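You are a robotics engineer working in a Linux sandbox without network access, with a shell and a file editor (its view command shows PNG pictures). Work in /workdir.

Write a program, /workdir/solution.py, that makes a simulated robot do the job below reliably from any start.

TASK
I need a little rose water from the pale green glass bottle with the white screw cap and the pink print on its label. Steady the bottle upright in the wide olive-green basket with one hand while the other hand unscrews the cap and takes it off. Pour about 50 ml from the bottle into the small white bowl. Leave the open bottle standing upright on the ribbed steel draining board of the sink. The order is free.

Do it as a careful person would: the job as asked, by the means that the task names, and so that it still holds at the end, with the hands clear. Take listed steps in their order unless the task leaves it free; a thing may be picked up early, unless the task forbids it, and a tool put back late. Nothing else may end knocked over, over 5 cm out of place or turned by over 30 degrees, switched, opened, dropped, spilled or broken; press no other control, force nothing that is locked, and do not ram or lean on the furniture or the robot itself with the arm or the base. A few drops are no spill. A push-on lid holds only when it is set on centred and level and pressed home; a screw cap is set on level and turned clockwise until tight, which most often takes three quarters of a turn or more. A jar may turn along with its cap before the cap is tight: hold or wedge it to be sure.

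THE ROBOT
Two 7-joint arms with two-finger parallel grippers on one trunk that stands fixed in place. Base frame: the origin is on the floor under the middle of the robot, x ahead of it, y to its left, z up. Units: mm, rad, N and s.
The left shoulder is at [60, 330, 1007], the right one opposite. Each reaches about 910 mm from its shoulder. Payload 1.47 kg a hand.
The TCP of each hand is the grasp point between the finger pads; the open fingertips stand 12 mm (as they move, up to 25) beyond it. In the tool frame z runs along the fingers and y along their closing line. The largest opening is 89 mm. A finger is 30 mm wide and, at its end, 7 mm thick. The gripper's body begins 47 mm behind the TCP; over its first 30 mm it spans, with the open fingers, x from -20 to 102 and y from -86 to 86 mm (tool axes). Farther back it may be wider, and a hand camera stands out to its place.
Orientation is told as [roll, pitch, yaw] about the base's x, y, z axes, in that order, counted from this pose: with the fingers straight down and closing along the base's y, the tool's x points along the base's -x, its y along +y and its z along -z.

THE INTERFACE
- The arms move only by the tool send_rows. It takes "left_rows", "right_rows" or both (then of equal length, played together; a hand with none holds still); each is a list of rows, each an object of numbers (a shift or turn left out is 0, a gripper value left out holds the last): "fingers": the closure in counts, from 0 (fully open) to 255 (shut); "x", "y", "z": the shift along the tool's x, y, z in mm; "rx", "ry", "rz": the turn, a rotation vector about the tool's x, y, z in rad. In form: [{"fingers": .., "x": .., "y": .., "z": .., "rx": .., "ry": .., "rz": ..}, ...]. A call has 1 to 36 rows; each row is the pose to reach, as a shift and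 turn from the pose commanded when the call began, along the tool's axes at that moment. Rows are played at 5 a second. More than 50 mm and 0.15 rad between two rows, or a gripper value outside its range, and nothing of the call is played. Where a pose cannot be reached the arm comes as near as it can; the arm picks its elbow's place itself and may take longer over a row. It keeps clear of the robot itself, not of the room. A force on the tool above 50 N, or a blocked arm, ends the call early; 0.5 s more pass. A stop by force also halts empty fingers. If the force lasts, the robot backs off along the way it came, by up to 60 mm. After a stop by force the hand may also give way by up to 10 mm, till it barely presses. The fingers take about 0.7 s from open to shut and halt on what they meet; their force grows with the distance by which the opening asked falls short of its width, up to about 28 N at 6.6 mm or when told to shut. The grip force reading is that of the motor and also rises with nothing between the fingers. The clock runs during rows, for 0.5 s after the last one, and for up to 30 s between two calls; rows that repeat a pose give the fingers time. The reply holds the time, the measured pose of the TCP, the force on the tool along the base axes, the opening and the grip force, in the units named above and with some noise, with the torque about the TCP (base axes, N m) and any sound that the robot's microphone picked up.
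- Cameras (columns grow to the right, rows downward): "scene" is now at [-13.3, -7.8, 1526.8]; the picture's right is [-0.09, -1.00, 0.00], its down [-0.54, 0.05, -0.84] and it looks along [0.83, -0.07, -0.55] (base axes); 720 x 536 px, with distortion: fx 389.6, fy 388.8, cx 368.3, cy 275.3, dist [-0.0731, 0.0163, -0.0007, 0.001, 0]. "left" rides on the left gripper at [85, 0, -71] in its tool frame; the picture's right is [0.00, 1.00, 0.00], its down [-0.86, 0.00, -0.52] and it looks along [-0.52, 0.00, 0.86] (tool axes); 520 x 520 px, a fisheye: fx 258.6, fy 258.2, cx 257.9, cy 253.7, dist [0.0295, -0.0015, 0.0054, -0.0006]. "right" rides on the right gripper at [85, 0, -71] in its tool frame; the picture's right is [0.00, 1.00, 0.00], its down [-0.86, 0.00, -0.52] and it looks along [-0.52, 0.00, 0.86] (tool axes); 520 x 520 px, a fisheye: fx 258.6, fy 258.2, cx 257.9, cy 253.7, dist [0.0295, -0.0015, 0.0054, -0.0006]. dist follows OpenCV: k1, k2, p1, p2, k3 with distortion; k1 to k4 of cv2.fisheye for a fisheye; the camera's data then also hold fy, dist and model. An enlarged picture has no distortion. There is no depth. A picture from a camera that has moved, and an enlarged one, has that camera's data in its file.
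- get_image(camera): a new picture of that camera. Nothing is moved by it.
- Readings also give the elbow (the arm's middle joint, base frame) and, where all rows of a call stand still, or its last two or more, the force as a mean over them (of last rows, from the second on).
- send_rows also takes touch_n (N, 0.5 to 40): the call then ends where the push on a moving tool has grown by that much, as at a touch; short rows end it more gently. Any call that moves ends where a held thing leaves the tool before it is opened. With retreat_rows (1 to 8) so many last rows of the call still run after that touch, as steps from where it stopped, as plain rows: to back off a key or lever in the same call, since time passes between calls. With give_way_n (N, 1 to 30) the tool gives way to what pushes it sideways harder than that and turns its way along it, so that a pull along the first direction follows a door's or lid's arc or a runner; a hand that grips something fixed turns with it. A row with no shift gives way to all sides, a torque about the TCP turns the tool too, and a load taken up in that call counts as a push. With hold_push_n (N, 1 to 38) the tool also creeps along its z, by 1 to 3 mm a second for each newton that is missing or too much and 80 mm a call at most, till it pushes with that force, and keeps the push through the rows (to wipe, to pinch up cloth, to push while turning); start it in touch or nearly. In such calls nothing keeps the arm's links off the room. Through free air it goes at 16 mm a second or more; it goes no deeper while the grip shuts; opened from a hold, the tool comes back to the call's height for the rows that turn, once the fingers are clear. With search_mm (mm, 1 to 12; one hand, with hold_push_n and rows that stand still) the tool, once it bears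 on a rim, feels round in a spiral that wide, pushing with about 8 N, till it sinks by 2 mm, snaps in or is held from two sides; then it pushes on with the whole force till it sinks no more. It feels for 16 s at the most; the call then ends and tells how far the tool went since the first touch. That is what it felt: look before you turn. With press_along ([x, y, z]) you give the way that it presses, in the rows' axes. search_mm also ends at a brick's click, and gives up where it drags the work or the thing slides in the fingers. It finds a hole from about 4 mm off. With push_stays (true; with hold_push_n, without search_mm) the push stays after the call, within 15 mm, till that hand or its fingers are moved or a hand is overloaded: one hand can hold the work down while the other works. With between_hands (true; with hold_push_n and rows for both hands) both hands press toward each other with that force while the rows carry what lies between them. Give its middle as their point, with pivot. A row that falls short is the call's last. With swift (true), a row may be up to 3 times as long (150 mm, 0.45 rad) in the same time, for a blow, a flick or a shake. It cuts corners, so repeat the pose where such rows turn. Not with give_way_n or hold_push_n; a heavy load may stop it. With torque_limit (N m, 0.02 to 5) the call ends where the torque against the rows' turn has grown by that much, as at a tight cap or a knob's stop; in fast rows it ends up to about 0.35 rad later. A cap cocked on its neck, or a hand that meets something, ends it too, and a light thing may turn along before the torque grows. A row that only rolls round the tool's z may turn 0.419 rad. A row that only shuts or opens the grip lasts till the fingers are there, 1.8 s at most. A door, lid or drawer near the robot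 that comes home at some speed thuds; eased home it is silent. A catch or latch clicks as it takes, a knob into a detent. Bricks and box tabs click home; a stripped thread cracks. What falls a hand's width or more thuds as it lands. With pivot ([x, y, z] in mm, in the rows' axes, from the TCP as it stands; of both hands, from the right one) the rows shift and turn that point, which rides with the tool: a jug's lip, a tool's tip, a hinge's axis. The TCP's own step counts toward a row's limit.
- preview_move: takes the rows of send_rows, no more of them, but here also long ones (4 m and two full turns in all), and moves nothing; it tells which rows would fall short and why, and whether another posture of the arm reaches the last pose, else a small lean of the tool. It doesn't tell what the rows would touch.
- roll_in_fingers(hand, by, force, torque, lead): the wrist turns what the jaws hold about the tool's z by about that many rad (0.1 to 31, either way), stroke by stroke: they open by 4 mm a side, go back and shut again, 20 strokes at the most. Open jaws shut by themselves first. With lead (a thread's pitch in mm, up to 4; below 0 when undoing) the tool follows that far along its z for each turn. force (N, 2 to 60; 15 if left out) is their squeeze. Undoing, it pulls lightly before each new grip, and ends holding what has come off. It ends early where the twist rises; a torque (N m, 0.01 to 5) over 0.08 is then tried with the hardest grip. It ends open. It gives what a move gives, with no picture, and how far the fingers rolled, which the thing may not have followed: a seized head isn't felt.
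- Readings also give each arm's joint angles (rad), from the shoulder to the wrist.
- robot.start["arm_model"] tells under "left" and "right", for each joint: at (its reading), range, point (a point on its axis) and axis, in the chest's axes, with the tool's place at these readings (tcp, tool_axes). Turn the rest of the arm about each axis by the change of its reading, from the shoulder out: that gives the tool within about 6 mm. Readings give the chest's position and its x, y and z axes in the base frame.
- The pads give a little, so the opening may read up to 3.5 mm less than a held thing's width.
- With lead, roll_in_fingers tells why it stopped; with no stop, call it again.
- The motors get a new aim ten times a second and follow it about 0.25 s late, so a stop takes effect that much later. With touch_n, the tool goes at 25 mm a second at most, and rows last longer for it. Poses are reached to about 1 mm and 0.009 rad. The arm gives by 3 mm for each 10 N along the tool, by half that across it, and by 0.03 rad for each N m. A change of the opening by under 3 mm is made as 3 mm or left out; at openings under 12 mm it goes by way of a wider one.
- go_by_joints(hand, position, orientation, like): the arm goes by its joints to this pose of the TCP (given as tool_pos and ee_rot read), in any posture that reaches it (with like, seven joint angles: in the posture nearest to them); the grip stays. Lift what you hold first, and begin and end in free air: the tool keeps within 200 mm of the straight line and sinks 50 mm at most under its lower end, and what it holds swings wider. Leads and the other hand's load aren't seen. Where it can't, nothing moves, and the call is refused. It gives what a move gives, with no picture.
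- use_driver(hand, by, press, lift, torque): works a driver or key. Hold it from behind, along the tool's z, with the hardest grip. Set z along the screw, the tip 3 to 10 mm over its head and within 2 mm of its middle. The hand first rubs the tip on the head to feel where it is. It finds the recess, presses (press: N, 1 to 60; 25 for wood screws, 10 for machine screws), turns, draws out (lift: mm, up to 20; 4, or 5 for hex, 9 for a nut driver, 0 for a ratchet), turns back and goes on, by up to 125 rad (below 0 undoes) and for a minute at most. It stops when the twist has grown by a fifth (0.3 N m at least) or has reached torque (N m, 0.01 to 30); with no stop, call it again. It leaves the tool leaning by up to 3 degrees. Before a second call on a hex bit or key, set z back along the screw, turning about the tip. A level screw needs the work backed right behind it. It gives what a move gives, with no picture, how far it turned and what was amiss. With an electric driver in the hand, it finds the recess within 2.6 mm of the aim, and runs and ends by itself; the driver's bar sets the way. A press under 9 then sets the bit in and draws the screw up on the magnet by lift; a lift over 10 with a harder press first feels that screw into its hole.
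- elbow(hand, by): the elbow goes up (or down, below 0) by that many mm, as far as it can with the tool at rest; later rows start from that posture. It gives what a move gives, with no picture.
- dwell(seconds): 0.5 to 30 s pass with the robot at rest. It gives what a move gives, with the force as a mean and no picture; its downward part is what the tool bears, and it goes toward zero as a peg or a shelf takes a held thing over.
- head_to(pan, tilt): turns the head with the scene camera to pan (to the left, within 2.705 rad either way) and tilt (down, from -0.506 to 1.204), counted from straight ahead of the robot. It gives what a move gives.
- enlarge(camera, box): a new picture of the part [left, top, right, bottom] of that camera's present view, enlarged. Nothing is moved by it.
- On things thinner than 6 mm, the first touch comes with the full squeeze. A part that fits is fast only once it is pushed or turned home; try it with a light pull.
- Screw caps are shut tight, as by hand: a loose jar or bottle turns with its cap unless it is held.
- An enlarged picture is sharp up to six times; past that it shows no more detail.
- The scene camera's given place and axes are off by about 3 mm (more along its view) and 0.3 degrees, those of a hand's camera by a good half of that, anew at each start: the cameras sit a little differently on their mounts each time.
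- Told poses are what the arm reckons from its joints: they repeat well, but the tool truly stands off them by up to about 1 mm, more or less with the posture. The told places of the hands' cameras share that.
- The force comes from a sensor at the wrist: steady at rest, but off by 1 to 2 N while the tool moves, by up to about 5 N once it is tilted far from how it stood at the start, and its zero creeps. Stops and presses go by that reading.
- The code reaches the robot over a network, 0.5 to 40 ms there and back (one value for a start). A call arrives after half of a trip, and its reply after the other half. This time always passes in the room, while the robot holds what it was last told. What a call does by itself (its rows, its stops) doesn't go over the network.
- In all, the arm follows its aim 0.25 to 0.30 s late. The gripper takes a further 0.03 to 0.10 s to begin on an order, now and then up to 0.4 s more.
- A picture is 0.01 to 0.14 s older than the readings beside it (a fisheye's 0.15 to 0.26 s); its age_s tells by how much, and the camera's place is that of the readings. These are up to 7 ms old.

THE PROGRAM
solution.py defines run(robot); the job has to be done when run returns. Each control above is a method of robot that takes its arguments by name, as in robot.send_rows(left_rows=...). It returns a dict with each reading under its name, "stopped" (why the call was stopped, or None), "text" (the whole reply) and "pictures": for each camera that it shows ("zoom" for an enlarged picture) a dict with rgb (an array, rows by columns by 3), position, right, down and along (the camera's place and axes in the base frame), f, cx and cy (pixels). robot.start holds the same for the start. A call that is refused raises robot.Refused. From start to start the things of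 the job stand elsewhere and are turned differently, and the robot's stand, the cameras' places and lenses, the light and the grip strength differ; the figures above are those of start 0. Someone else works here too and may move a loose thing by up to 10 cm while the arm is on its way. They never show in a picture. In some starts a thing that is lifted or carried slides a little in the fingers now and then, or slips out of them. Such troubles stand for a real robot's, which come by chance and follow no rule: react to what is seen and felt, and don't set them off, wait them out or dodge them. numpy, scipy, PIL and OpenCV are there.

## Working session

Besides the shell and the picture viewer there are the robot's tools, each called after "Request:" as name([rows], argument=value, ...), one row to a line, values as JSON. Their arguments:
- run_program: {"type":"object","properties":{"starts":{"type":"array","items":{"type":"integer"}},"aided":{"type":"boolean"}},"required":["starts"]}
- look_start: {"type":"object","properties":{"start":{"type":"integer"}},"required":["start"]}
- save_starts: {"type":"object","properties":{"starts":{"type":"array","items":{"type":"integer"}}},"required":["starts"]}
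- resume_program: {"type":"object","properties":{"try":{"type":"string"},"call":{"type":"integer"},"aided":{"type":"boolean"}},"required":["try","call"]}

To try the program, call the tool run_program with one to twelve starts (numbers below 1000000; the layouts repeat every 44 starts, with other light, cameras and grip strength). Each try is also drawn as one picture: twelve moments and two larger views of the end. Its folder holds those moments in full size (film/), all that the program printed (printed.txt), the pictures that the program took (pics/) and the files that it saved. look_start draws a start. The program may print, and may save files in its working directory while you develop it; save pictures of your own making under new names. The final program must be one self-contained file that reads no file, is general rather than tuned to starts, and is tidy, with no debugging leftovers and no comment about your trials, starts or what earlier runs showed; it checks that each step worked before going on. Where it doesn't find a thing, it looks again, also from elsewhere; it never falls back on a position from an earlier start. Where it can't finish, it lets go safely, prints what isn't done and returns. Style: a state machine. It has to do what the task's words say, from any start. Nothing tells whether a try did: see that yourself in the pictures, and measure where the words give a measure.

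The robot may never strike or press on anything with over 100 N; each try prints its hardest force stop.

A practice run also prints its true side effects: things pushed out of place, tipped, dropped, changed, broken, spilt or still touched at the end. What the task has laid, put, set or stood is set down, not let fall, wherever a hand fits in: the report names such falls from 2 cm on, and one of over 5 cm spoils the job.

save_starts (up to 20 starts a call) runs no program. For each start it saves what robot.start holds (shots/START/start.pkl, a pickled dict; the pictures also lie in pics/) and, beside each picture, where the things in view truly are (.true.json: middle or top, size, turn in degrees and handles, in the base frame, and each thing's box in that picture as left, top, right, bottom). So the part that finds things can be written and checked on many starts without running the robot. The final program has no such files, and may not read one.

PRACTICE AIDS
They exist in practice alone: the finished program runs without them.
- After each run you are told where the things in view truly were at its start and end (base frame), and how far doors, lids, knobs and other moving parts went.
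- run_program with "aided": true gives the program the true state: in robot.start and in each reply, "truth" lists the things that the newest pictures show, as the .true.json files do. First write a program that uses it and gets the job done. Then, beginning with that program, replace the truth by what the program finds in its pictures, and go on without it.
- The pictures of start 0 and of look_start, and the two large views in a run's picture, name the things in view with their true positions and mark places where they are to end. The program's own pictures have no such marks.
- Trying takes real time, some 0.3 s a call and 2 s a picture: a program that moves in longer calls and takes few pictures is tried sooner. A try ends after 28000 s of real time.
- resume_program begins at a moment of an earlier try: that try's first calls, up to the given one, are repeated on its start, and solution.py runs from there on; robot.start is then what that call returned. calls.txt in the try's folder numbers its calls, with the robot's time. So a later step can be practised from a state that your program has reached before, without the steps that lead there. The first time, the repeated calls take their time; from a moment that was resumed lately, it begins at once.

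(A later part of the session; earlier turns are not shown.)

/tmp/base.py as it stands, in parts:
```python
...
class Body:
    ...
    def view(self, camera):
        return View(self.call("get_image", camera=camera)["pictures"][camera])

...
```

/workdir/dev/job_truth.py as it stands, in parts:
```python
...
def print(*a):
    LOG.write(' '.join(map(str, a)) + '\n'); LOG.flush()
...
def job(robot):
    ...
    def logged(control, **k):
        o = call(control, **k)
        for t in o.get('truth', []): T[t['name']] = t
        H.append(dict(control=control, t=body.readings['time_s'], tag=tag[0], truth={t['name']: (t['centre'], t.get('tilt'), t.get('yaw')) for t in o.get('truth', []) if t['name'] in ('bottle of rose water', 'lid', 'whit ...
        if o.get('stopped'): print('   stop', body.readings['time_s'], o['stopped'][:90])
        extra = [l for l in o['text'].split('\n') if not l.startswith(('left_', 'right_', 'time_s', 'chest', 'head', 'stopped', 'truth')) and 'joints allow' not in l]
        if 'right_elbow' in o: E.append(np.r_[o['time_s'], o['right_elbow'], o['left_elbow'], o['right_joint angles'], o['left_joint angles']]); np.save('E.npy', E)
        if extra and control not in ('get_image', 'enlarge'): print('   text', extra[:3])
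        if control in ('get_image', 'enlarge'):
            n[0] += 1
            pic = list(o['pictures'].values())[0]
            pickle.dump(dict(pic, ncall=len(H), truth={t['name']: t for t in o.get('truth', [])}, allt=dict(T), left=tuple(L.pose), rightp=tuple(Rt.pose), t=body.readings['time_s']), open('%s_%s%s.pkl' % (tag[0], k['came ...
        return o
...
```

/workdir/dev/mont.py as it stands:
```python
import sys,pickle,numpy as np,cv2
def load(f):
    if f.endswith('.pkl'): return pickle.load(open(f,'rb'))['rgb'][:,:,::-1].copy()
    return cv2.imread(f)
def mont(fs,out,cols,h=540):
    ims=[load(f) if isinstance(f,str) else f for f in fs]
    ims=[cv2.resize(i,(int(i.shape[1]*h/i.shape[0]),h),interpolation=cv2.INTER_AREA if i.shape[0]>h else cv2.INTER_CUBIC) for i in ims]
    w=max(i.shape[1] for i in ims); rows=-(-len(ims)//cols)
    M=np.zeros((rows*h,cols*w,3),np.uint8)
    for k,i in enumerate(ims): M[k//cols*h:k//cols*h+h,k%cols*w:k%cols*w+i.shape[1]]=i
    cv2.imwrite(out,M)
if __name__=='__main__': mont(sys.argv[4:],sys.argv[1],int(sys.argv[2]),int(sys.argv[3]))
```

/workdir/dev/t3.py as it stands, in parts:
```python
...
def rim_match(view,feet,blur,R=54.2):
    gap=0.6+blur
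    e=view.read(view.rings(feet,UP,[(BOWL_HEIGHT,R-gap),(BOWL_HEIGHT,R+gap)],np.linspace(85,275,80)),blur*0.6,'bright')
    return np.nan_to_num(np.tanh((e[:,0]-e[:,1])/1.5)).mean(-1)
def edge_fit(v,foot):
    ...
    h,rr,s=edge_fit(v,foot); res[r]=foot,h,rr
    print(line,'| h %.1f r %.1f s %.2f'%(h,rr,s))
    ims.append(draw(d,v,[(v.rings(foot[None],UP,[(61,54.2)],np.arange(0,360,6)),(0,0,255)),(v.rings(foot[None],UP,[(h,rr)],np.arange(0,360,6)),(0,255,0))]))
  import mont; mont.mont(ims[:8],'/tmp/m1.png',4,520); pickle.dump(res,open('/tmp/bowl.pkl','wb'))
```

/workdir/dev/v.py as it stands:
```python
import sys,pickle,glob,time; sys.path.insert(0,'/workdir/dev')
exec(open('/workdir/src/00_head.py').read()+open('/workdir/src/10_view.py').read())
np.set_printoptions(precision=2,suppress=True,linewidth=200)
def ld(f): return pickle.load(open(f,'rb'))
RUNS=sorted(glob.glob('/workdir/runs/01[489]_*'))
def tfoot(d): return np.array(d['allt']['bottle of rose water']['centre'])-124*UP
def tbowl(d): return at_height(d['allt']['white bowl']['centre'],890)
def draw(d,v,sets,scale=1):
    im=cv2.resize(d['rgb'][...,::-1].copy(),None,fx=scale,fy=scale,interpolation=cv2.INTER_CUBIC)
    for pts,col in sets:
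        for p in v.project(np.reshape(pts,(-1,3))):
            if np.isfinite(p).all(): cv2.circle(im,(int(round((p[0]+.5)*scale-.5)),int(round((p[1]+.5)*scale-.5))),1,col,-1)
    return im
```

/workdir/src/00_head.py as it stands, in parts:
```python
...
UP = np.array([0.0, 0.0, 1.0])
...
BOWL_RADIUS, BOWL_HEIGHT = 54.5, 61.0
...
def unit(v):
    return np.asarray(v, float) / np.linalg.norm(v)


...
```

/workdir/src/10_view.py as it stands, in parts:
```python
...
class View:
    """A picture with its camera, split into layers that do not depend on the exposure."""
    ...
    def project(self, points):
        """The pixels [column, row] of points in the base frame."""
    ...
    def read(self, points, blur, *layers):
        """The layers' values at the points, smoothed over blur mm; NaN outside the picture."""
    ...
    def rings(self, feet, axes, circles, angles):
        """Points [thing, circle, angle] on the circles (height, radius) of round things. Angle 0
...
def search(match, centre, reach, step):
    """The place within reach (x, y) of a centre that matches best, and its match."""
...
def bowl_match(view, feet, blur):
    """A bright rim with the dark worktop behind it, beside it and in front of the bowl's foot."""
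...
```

View /tmp/m1.png

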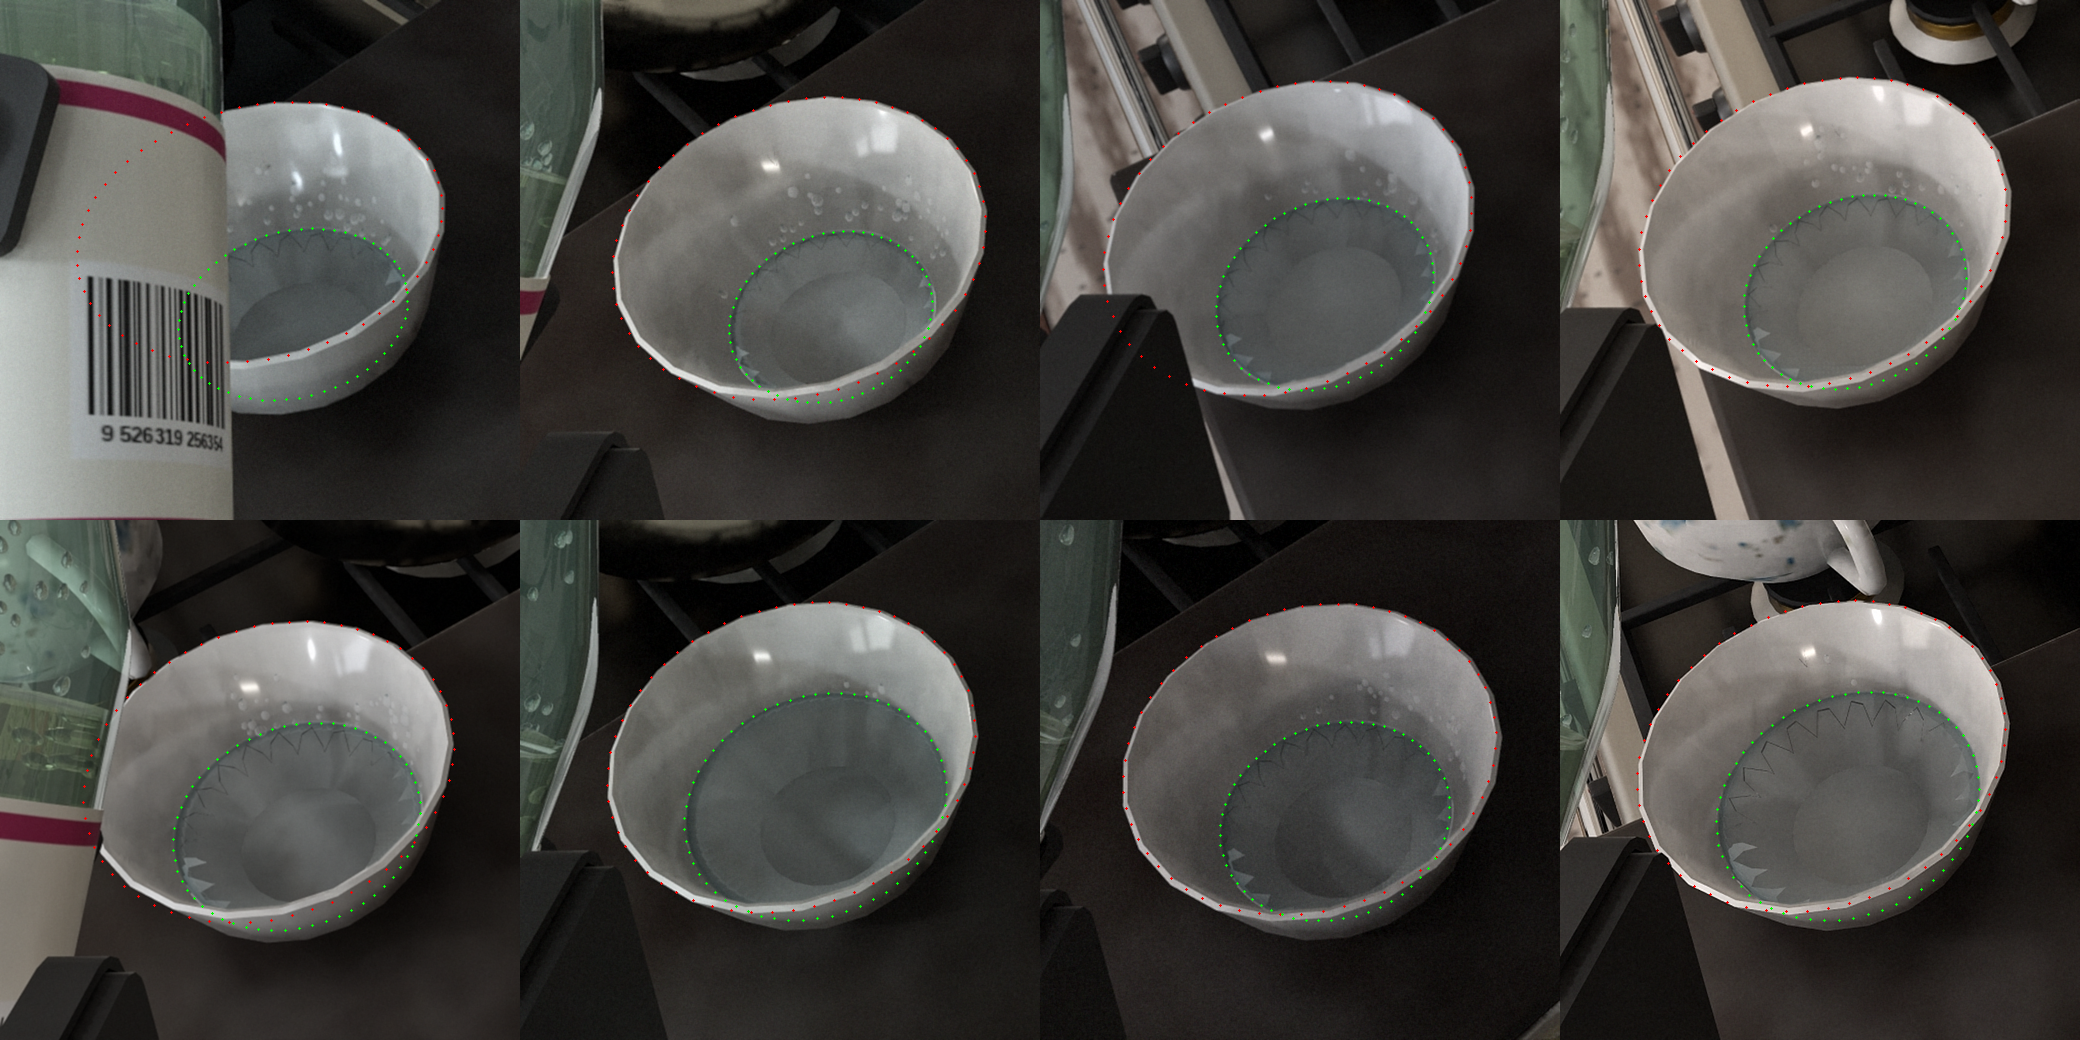

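```bash
cd /workdir/dev; cat > t4.py <<'EOF'
from v import *
from t3 import *
from scipy.optimize import minimize
for r in RUNS:
    d=ld(glob.glob(r+'/q1_right_z*.pkl')[0]); v=View(d); foot,m=search(lambda P,b:bowl_match(v,P,b),tbowl(d),15,3)
    ray=unit(foot+61*UP-v.position); best=None
    for s in np.arange(-20,21,1.5):
        f,m=search(lambda P,b:rim_match(v,P,b),foot+s*ray,4,1.0); f,m=search(lambda P,b:rim_match(v,P,b),f,0.5,0.1)
        if best is None or m>best[0]: best=m,s,f
    h,rr,s=edge_fit(v,best[2]); T=d['allt']
    print(r[-11:],T['white bowl']['size'],T['white bowl']['foot_top_z'],T['bottle of rose water']['size'],T['herb basket']['size'],'%.2f'%best[0],best[1],(best[2]-tbowl(d)).round(1),'| h %.1f r %.1f s %.2f'%(h,rr,s), round(d['f']))
EOF
time python3 t4.py
```

```text
/014_start4 [110.0, 95.0, 61.0] [890.0, 951.0] [68.0, 68.0, 248.0] [300.0, 300.0, 77.0] 0.42 17.5 [  9.4  16.7 -12. ] | h 21.0 r 34.2 s 0.33 1470
/018_start1 [110.0, 95.0, 61.0] [890.0, 951.0] [68.0, 68.0, 248.0] [300.0, 300.0, 77.0] 0.79 1.0 [ 1.2 -5.7 -0.8] | h 17.8 r 32.2 s 0.49 1335
018_start19 [110.0, 95.0, 61.0] [890.0, 951.0] [68.0, 68.0, 248.0] [300.0, 300.0, 77.0] 0.46 -0.5 [-5.2  0.7  0.4] | h 20.0 r 34.8 s 0.58 1245
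018_start25 [110.0, 95.0, 61.0] [890.0, 951.0] [68.0, 68.0, 248.0] [300.0, 300.0, 77.0] 0.52 -5.0 [-0.4 -2.2  4.1] | h 21.2 r 35.2 s 0.48 1273
019_start10 [110.0, 95.0, 61.0] [890.0, 951.0] [68.0, 68.0, 248.0] [300.0, 300.0, 77.0] 0.63 17.5 [  3.1   6.6 -13.8] | h 21.0 r 42.0 s 0.33 1324
019_start11 [110.0, 95.0, 61.0] [890.0, 951.0] [68.0, 68.0, 248.0] [300.0, 300.0, 77.0] 0.81 -0.5 [ 0.6 -1.9  0.4] | h 27.6 r 41.4 s 0.57 1270
019_start12 [110.0, 95.0, 61.0] [890.0, 951.0] [68.0, 68.0, 248.0] [300.0, 300.0, 77.0] 0.77 -5.0 [-1.3 -4.8  4.1] | h 22.2 r 35.6 s 0.54 1298
019_start13 [110.0, 95.0, 61.0] [890.0, 951.0] [68.0, 68.0, 248.0] [300.0, 300.0, 77.0] 0.67 -3.5 [-1.5 -2.6  2.9] | h 27.6 r 41.4 s 0.59 1258
/019_start2 [110.0, 95.0, 61.0] [890.0, 951.0] [68.0, 68.0, 248.0] [300.0, 300.0, 77.0] 0.81 -3.5 [-0.7 -0.   2.8] | h 22.0 r 36.0 s 0.54 1254
019_start28 [110.0, 95.0, 61.0] [890.0, 951.0] [68.0, 68.0, 248.0] [300.0, 300.0, 77.0] 0.53 10.0 [ 1.  3. -7.] | h 21.4 r 40.6 s 0.37 1516
/019_start3 [110.0, 95.0, 61.0] [890.0, 951.0] [68.0, 68.0, 248.0] [300.0, 300.0, 77.0] 0.60 2.5 [-4.8 -0.  -2.1] | h 27.6 r 41.4 s 0.64 1334
/019_start5 [110.0, 95.0, 61.0] [890.0, 951.0] [68.0, 68.0, 248.0] [300.0, 300.0, 77.0] 0.58 -3.5 [0.  0.2 2.8] | h 25.4 r 37.6 s 0.51 1260
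/019_start6 [110.0, 95.0, 61.0] [890.0, 951.0] [68.0, 68.0, 248.0] [300.0, 300.0, 77.0] 0.54 7.0 [ 1.2  3.4 -5.2] | h 24.0 r 39.6 s 0.39 1444
/019_start7 [110.0, 95.0, 61.0] [890.0, 951.0] [68.0, 68.0, 248.0] [300.0, 300.0, 77.0] 0.76 -2.0 [ 0.6 -0.8  1.6] | h 25.4 r 39.8 s 0.56 1316
/019_start8 [110.0, 95.0, 61.0] [890.0, 951.0] [68.0, 68.0, 248.0] [300.0, 300.0, 77.0] 0.72 -2.0 [ 0.6 -1.8  1.4] | h 24.4 r 39.4 s 0.39 1460
/019_start9 [110.0, 95.0, 61.0] [890.0, 951.0] [68.0, 68.0, 248.0] [300.0, 300.0, 77.0] 0.54 -5.0 [-0.7 -1.8  4.1] | h 25.0 r 40.2 s 0.45 1204
real	0m4.856s
user	0m4.804s
sys	0m0.110s
```

```bash
cd /workdir/dev; cat > t5.py <<'EOF'
from v import *
import mont
res=ld('/tmp/bowl.pkl'); ims=[]
for r in RUNS[1:13]:
    d=ld(glob.glob(r+'/q1_right_z*.pkl')[0]); v=View(d); foot=res[r][0]
    g=np.arange(-65,65,0.3); X,Y=np.meshgrid(-g,-g,indexing='ij'); P=foot+np.stack([X,Y,0*X+61],-1)
    px=v.project(P).astype(np.float32); im=cv2.remap(d['rgb'][...,::-1].copy(),px,None,cv2.INTER_LINEAR)
    cv2.circle(im,(len(g)//2,len(g)//2),int(54.2/0.3),(0,0,255),1); cv2.putText(im,r[-7:]+' yaw %d'%d['allt']['white bowl']['yaw'],(5,20),0,0.6,(0,255,255),1); ims.append(im)
mont.mont(ims,'/tmp/m1.png',4,434)
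EOF
time python3 t5.py
```

```text
real	0m0.783s
user	0m0.851s
sys	0m0.122s
```

View /tmp/m1.png

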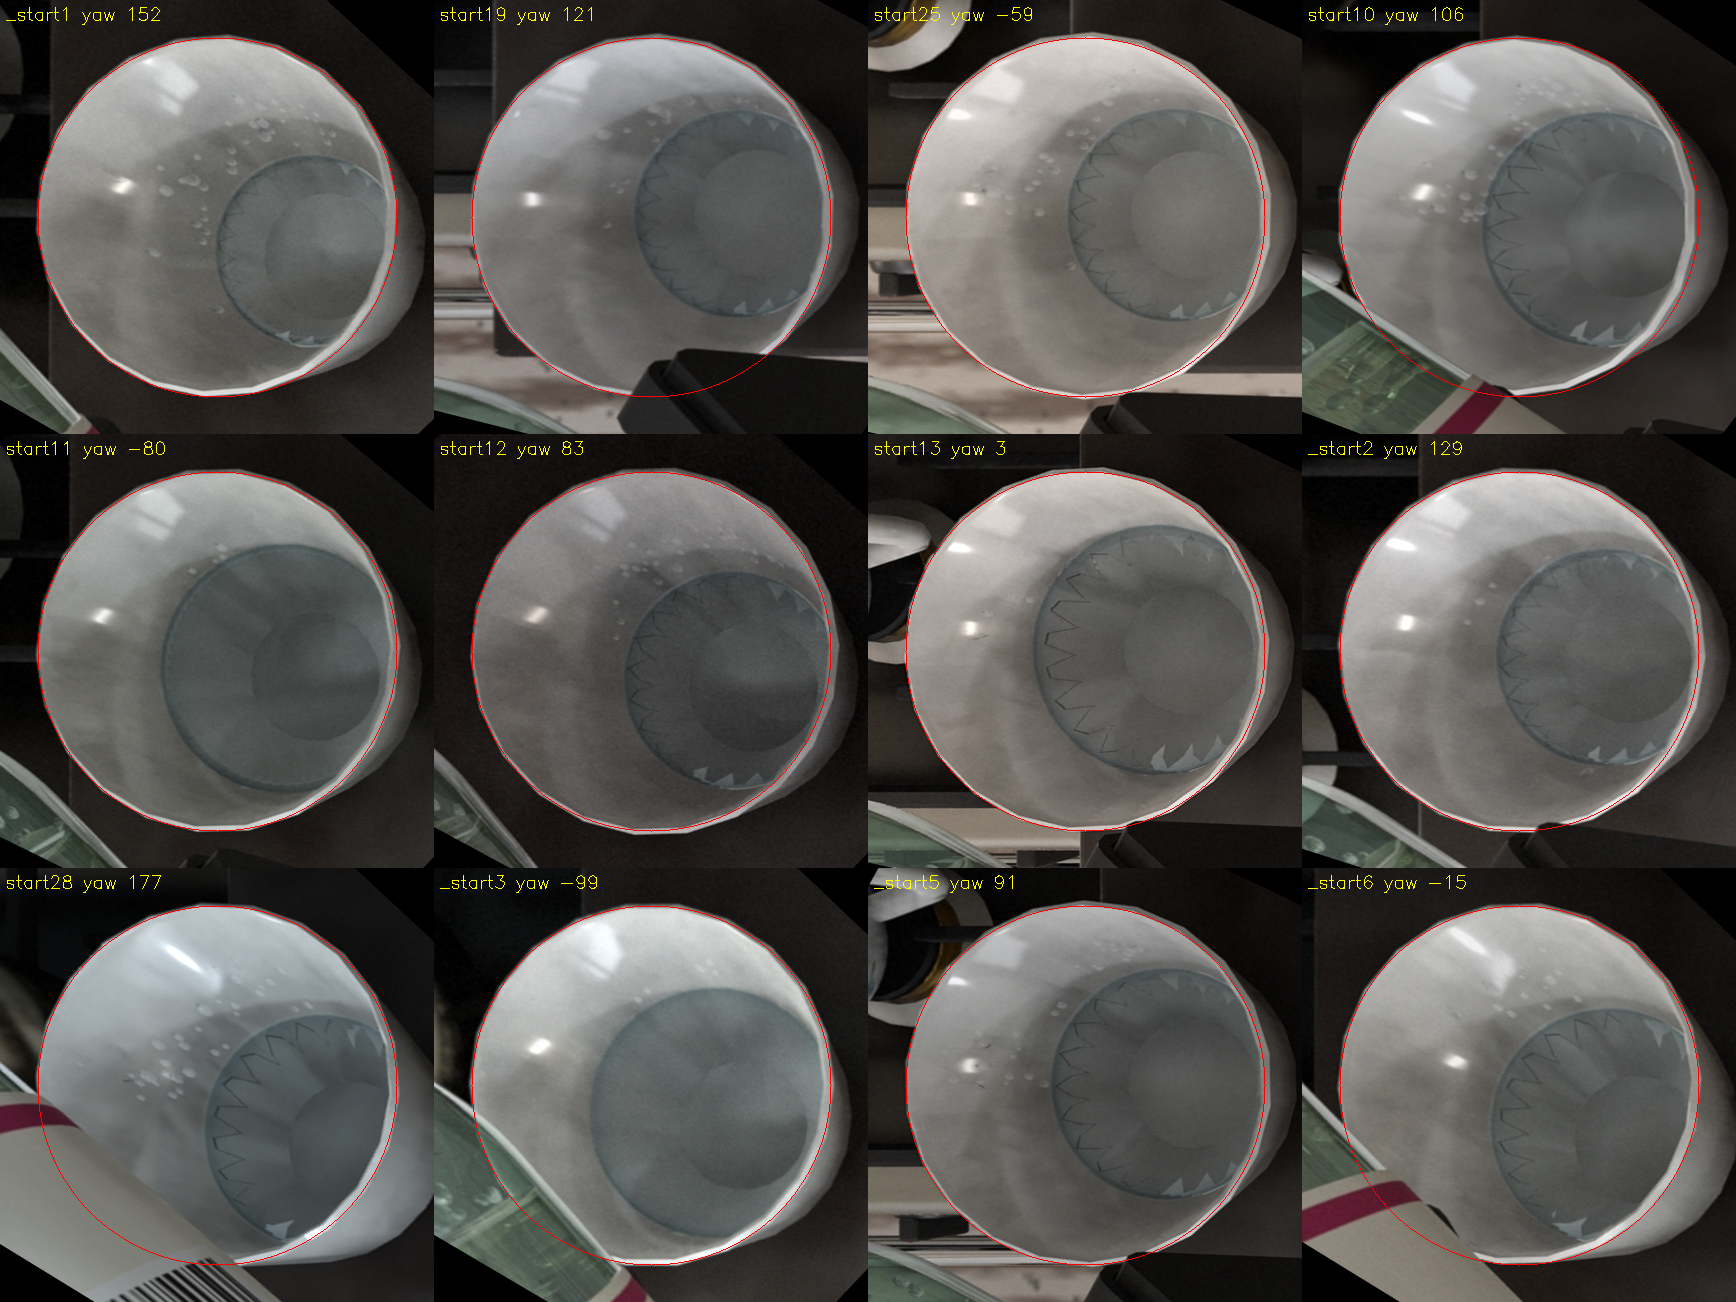

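```bash
cd /workdir/dev; cat > t6.py <<'EOF'
from v import *
import re,os,mont
res=ld('/tmp/bowl.pkl')
from t3 import *
# floor circle
for r in RUNS[4:]:
    d=ld(glob.glob(r+'/e84_right_z*.pkl')[0]); v=View(d); foot=res[r][0]
    hs=np.arange(0,16,0.25); rs=np.arange(17,28,0.2); out=np.zeros((len(hs),len(rs)))
    for i,h in enumerate(hs):
        br=v.read(v.rings(foot[None],UP,[(h,q) for q in np.r_[rs,rs[-1]+0.2*np.arange(1,5)]],np.linspace(70,290,91))[0],0.3,'bright')
        out[i]=np.minimum(np.abs(br[4:]-br[:-4]),0.08).mean(1)
    i,j=np.unravel_index(out.argmax(),out.shape); print(r[-7:],hs[i],round(rs[j]+0.4,1),out.max().round(3),end=' | ')
ims=[]
for r,tags in ((RUNS[6],'p920_1 p920_3 p920_9 q0'),(RUNS[4],'p920_1 p920_3 p920_9 q0'),(RUNS[9],'p920_1 p920_3 p920_8 q0')):
    ref=View(ld(glob.glob(r+'/e84_right_z*.pkl')[0]))
    for t in tags.split():
        v=View(ld(glob.glob(r+'/%s_right_z*.pkl'%t)[0]))
        D=cv2.GaussianBlur(v.layers['blue']-ref.layers['blue'],(0,0),2); ims.append(cv2.applyColorMap(np.clip(64+D/0.2*192,0,255).astype(np.uint8),cv2.COLORMAP_JET))
mont.mont(ims,'/tmp/m1.png',4,400)
EOF
time python3 t6.py
```

```text
start10 5.75 22.0 0.056 | start11 3.25 22.4 0.07 | start12 1.75 22.6 0.059 | start13 2.75 22.4 0.061 | _start2 3.0 22.4 0.064 | start28 4.75 21.8 0.057 | _start3 3.5 22.4 0.066 | _start5 3.0 22.4 0.05 | _start6 4.75 22.0 0.054 | _start7 3.0 22.4 0.067 | _start8 4.0 22.0 0.049 | _start9 1.5 22.6 0.056 | 
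real	0m1.219s
user	0m1.338s
sys	0m0.061s
```

View /tmp/m1.png

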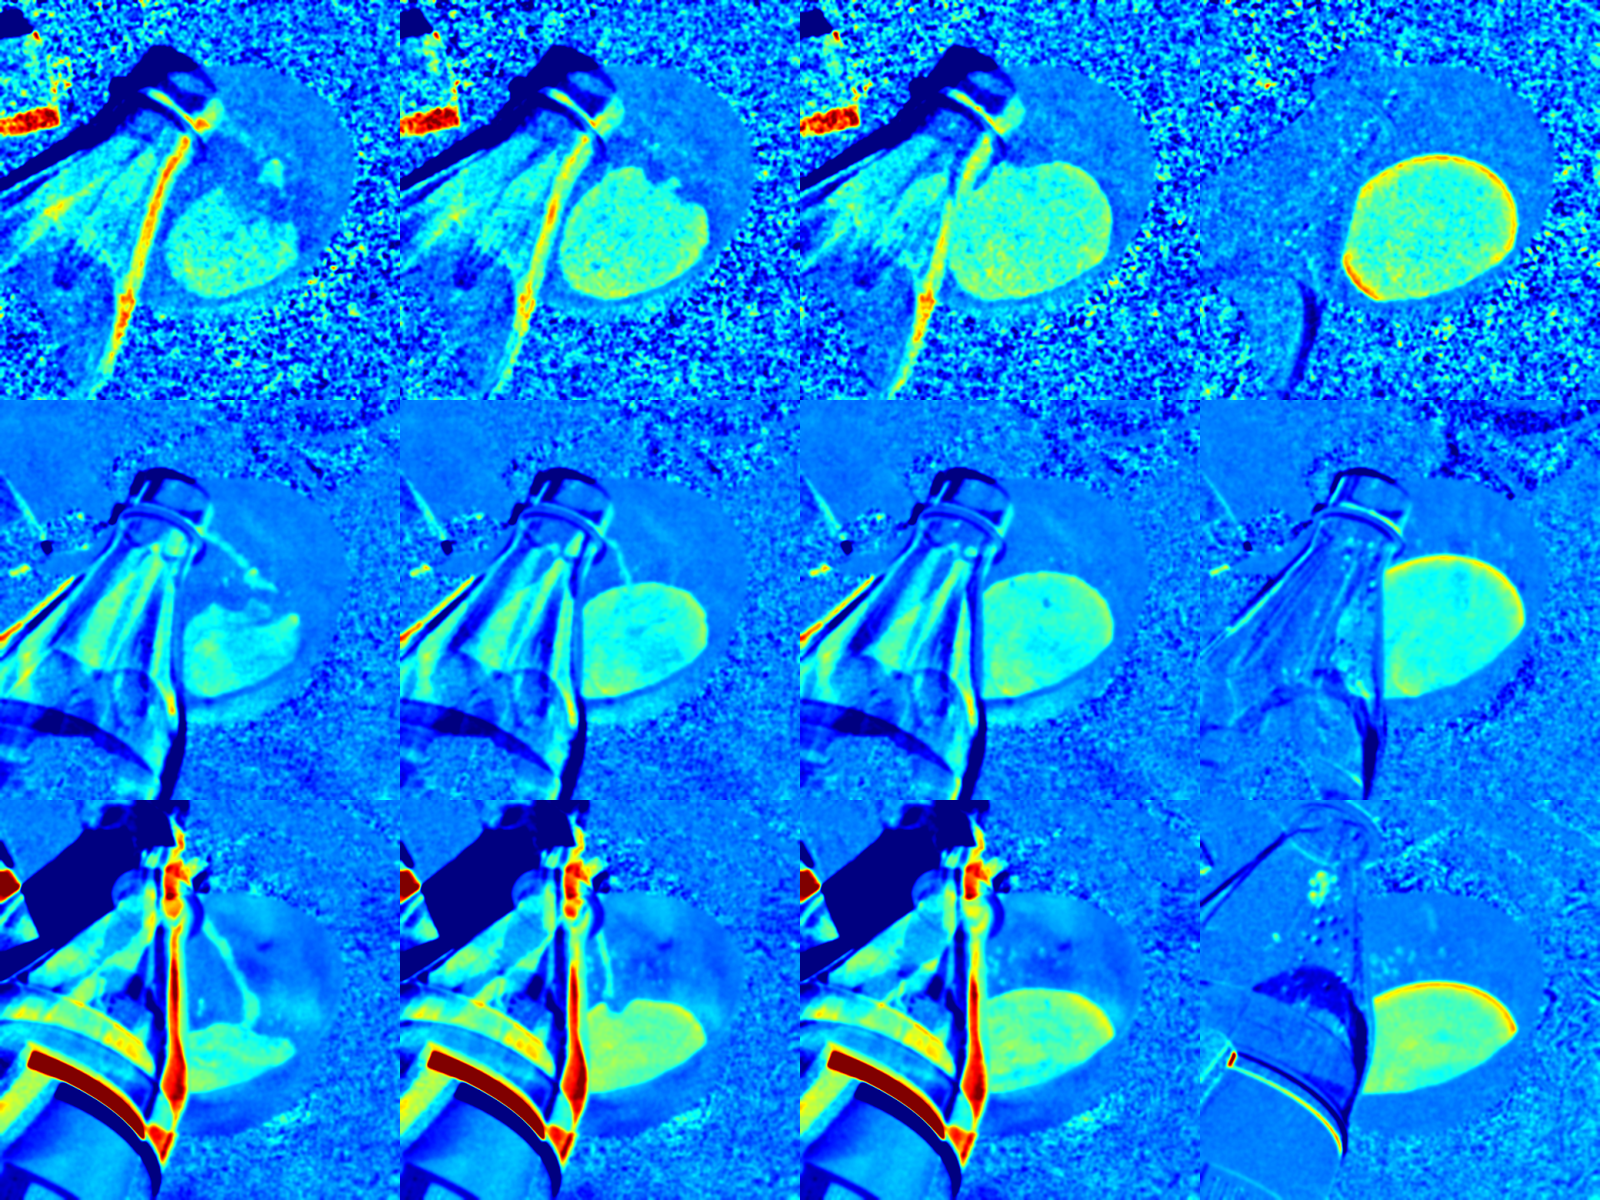

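```bash
cd /workdir/dev; cat > t7.py <<'EOF'
from v import *
import re,os,mont
from t3 import rim_match
BOWL_WALL=np.array([(3,22.4),(11,29.2),(20,35.9),(27.5,41.3),(40,46.5),(61,52.0)])
class Gauge:
    def __init__(self,empty,foot):
        heights=np.arange(3,40,0.25); radii=np.interp(heights,*BOWL_WALL.T)
        self.ml=np.cumsum(np.pi*radii**2*0.25)/1000
        self.h=heights
        self.wall=empty.rings(foot[None],UP,np.c_[heights,radii],np.arange(0,360,4))[0]
        rim=foot+BOWL_HEIGHT*UP; eye=empty.position
        through=self.wall+(eye-self.wall)*((rim[2]-self.wall[...,2:])/(eye[2]-self.wall[...,2:]))
        self.inview=np.linalg.norm(through-rim,axis=-1)<BOWL_RADIUS-5
        self.blue,self.green,self.bright=empty.read(self.wall,0.4,'blue','green','bright')
        self.white=np.median(self.green[self.inview]); self.ref=self.plain(self.green,self.bright)
    def plain(self,green,bright):
        return (green<self.base()+0.04)&(bright>np.median(self.bright[self.inview])-0.7)
    def base(self): return np.percentile(self.green[self.inview],20)
    def read(self,view,dbg=False):
        blue,green,bright=view.read(self.wall,0.4,'blue','green','bright')
        clear=ndimage.binary_erosion(self.ref&self.plain(green,bright),np.ones((9,5)),border_value=1)&self.inview
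        cols=clear[:110].mean(0)>0.9
        tint=blue-self.blue; tint=tint-np.median(tint[-20:][clear[-20:]])
        wet=np.cumsum(np.where(clear,np.clip(tint-0.027,-0.027,0.027),0),0)[:,cols]
        lv=np.where(wet.max(0)>0.1,self.ml[wet.argmax(0)],0)
        if dbg: return tint,clear,cols
        return np.median(lv),lv.mean(),cols.sum()
if __name__=='__main__':
  data=[]
  for r in RUNS[4:]:
    d=ld(glob.glob(r+'/e84_right_z*.pkl')[0]); ref=View(d)
    foot,m=search(lambda P,b:bowl_match(ref,P,b),tbowl(d),15,3); foot,m=search(lambda P,b:rim_match(ref,P,b),foot,4,1.0); foot,m=search(lambda P,b:rim_match(ref,P,b),foot,0.5,0.1)
    G=Gauge(ref,foot); log=open(r+'/log.txt').read()
    fs=sorted(glob.glob(r+'/p*_right_z*.pkl')+glob.glob(r+'/q*_right_z*.pkl'),key=lambda f:int(re.search(r'_z(\d+)',f).group(1)))
    V=[G.read(View(ld(f))) for f in fs]; ts=[ld(f)['t'] for f in fs]
    F=eval(re.search(r'tilt 92.0 (\[.*\])',log).group(1)); n=len(F)
    print(r[-7:],'cols',V[0][2],V[-1][2],'med',np.round([x[0] for x in V]).astype(int).tolist()); print('                  mean',np.round([x[1] for x in V]).astype(int).tolist()); print('                     F',np.round((np.array(F)-F[0])/.00981).astype(int).tolist())
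    data.append((r,V,ts,F))
  pickle.dump(data,open('/tmp/lev.pkl','wb')); print(np.diff(ts))
EOF
time python3 t7.py
```

```text
start10 cols 26 27 med [0, 0, 20, 30, 29, 35, 37, 41, 40, 43, 44, 65, 68, 69, 74, 70]
                  mean [0, 3, 17, 31, 25, 26, 37, 40, 33, 41, 43, 63, 69, 69, 73, 48]
                     F [0, 5, 10, 19, 20, 23, 28, 30, 33, 35, 34]
start11 cols 25 20 med [0, 37, 57, 74, 85, 0]
                  mean [6, 41, 57, 65, 86, 12]
                     F [0, 20, 41]
start12 cols 27 1 med [0, 0, 20, 24, 32, 37, 38, 38, 41, 42, 43, -9223372036854775808, 51]
                  mean [0, 1, 21, 22, 31, 40, 36, 39, 41, 38, 43, -9223372036854775808, 51]
                     F [0, 12, 19, 25, 31, 34, 37, 39, 40, 43]
start13 cols 27 23 med [0, 23, 49, 66, 79, 86, 82]
                  mean [10, 30, 50, 68, 78, 86, 50]
                     F [0, 19, 35, 45]
_start2 cols 26 25 med [0, 0, 22, 30, 31, 35, 33, 41, 42, 43, 44, 45, 54, 0]
                  mean [5, 4, 20, 31, 28, 36, 35, 39, 41, 43, 42, 44, 52, 25]
                     F [0, 9, 15, 22, 27, 27, 29, 32, 34, 35, 34]
start28 cols 20 22 med [0, 14, 29, 41, 47, 50, 52, 59, 57, 62, 68, 68]
                  mean [23, 18, 29, 46, 42, 47, 53, 61, 57, 62, 68, 67]
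                     F [0, 12, 23, 28, 32, 37, 39, 38, 41]
_start3 cols 27 11 med [13, 38, 51, 65, 78, 86, 87, 87]
                  mean [13, 37, 49, 55, 75, 84, 88, 86]
                     F [0, 15, 27, 35, 42]
_start5 cols 27 18 med [0, 16, 34, 42, 47, 52, 65, 61]
                  mean [0, 16, 28, 42, 43, 50, 65, 37]
                     F [0, 15, 25, 36, 41]
_start6 cols 29 29 med [0, 18, 36, 42, 45, 51, 54, 55, 59, 61, 62, 71, 71]
                  mean [3, 18, 34, 42, 45, 51, 54, 55, 59, 62, 61, 72, 72]
                     F [0, 11, 18, 21, 28, 31, 37, 36, 38, 41]
_start7 cols 27 28 med [0, 17, 33, 46, 50, 65, 69, 75, 73]
                  mean [0, 18, 33, 44, 47, 65, 61, 73, 74]
                     F [0, 13, 24, 34, 40, 44]
_start8 cols 26 38 med [0, 14, 36, 45, 50, 53, 58, 57, 69, 68]
                  mean [21, 18, 37, 45, 49, 53, 58, 59, 67, 66]
                     F [0, 13, 21, 29, 32, 37, 41]
_start9 cols 23 23 med [0, 6, 16, 22, 30, 31, 35, 36, 35, 36, 40, 62, -9223372036854775808, -9223372036854775808, 74, 62]
                  mean [3, 7, 16, 24, 30, 33, 34, 36, 35, 36, 40, 62, -9223372036854775808, -9223372036854775808, 75, 40]
                     F [0, 7, 11, 11, 16, 18, 21, 23, 24, 20]
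[1.1 1.1 1.1 1.1 1.1 1.1 1.1 1.1 1.1 1.8 1.1 1.1 1.1 3.5 2.1]
numpy/_core/fromnumeric.py:3860: RuntimeWarning: Mean of empty slice.
  return _methods._mean(a, axis=axis, dtype=dtype,
numpy/_core/_methods.py:144: RuntimeWarning: invalid value encountered in scalar divide
  ret = ret.dtype.type(ret / rcount)
/workdir/dev/t7.py:27: RuntimeWarning: Mean of empty slice.
  return np.median(lv),lv.mean(),cols.sum()
/workdir/dev/t7.py:37: RuntimeWarning: invalid value encountered in cast
  print(r[-7:],'cols',V[0][2],V[-1][2],'med',np.round([x[0] for x in V]).astype(int).tolist()); print('                  mean',np.round([x[1] for x in V]).astype(int).tolist()); print('                     F',np.round((np.array(F)-F[0])/.00981).astype(int).tolist())

real	0m1.513s
user	0m1.509s
sys	0m0.154s
```

```bash
cd /workdir; cat dev/hist.py; for s in 10 13; do tail -12 runs/019_start$s/log.txt | cut -c1-230; done; python3 dev/mont.py /tmp/m1.png 4 480 runs/019_start10/{ggrip_right,h0_right,h0_scene,h1_right}.pkl runs/019_start13/{ggrip_right,h0_right,h0_scene,h1_right}.pkl
```

```text
import sys,pickle,numpy as np
sys.path.insert(0,'/workdir/dev')
from lib import from_rpy
H=pickle.load(open(sys.argv[1]+'/H.pkl','rb')); a,b=int(sys.argv[2]),int(sys.argv[3]); h=sys.argv[4]
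for i,e in list(enumerate(H))[a:b]:
    r=e['r']
    if h+'_tool_pos' not in r: continue
    bt=e['truth'].get('bottle of rose water'); p=np.array(r[h+'_tool_pos']); R=from_rpy(r[h+'_ee_rot'])
    extra={k:v for k,v in r.items() if not k.startswith(('left_','right_','chest','head','time_s','left j','right j')) and v}
    print(i,e['t'],e['control'],e['tag'],p.round(),'F',r[h+'_contact_force'],'T',r[h+'_wrist_torque'],'w',r[h+'_grip_width'],r[h+'_grasp_force'],bt and (bt[:2],(R.T@(bt[0]-p)).round()),e['truth'].get('herb basket',[0])[0],str(extra)[:150])
weight [ 0.02  0.06 -8.6 ]
Traceback (most recent call last):
  File "solution.py", line 297, in run
    try: job(robot)
         ~~~^^^^^^^
  File "solution.py", line 421, in job
    Rt.go(shifted(down, 0, 104), shifted(down, 0, 30), step=25); view('right', 'h0'); view('scene', 'h0'); inhand(Rt, 'over board')
    ~~~~~^^^^^^^^^^^^^^^^^^^^^^^^^^^^^^^^^^^^^^^^^^^^^^^^^^^^^^
  File "solution.py", line 271, in go
    raise Failed(f"the {self.name} hand did not get to {stations[-1].p.round()}")
<run_path>.Failed: the right hand did not get to [ 777. -311. 1034.]

   text ['stops so far: 2, the hardest at 60 N']
Traceback (most recent call last):
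  File "solution.py", line 297, in run
    try: job(robot)
         ~~~^^^^^^^
  File "solution.py", line 421, in job
    Rt.go(shifted(down, 0, 104), shifted(down, 0, 30), step=25); view('right', 'h0'); view('scene', 'h0'); inhand(Rt, 'over board')
    ~~~~~^^^^^^^^^^^^^^^^^^^^^^^^^^^^^^^^^^^^^^^^^^^^^^^^^^^^^^
  File "solution.py", line 271, in go
    raise Failed(f"the {self.name} hand did not get to {stations[-1].p.round()}")
<run_path>.Failed: the right hand did not get to [ 727. -261. 1033.]
Traceback (most recent call last):
  File "/workdir/dev/mont.py", line 12, in <module>
    if __name__=='__main__': mont(sys.argv[4:],sys.argv[1],int(sys.argv[2]),int(sys.argv[3]))
                             ~~~~^^^^^^^^^^^^^^^^^^^^^^^^^^^^^^^^^^^^^^^^^^^^^^^^^^^^^^^^^^^^
  File "/workdir/dev/mont.py", line 6, in mont
    ims=[load(f) if isinstance(f,str) else f for f in fs]
         ~~~~^^^
  File "/workdir/dev/mont.py", line 3, in load
    if f.endswith('.pkl'): return pickle.load(open(f,'rb'))['rgb'][:,:,::-1].copy()
                                              ~~~~^^^^^^^^
FileNotFoundError: [Errno 2] No such file or directory: 'runs/019_start10/h0_right.pkl'
```

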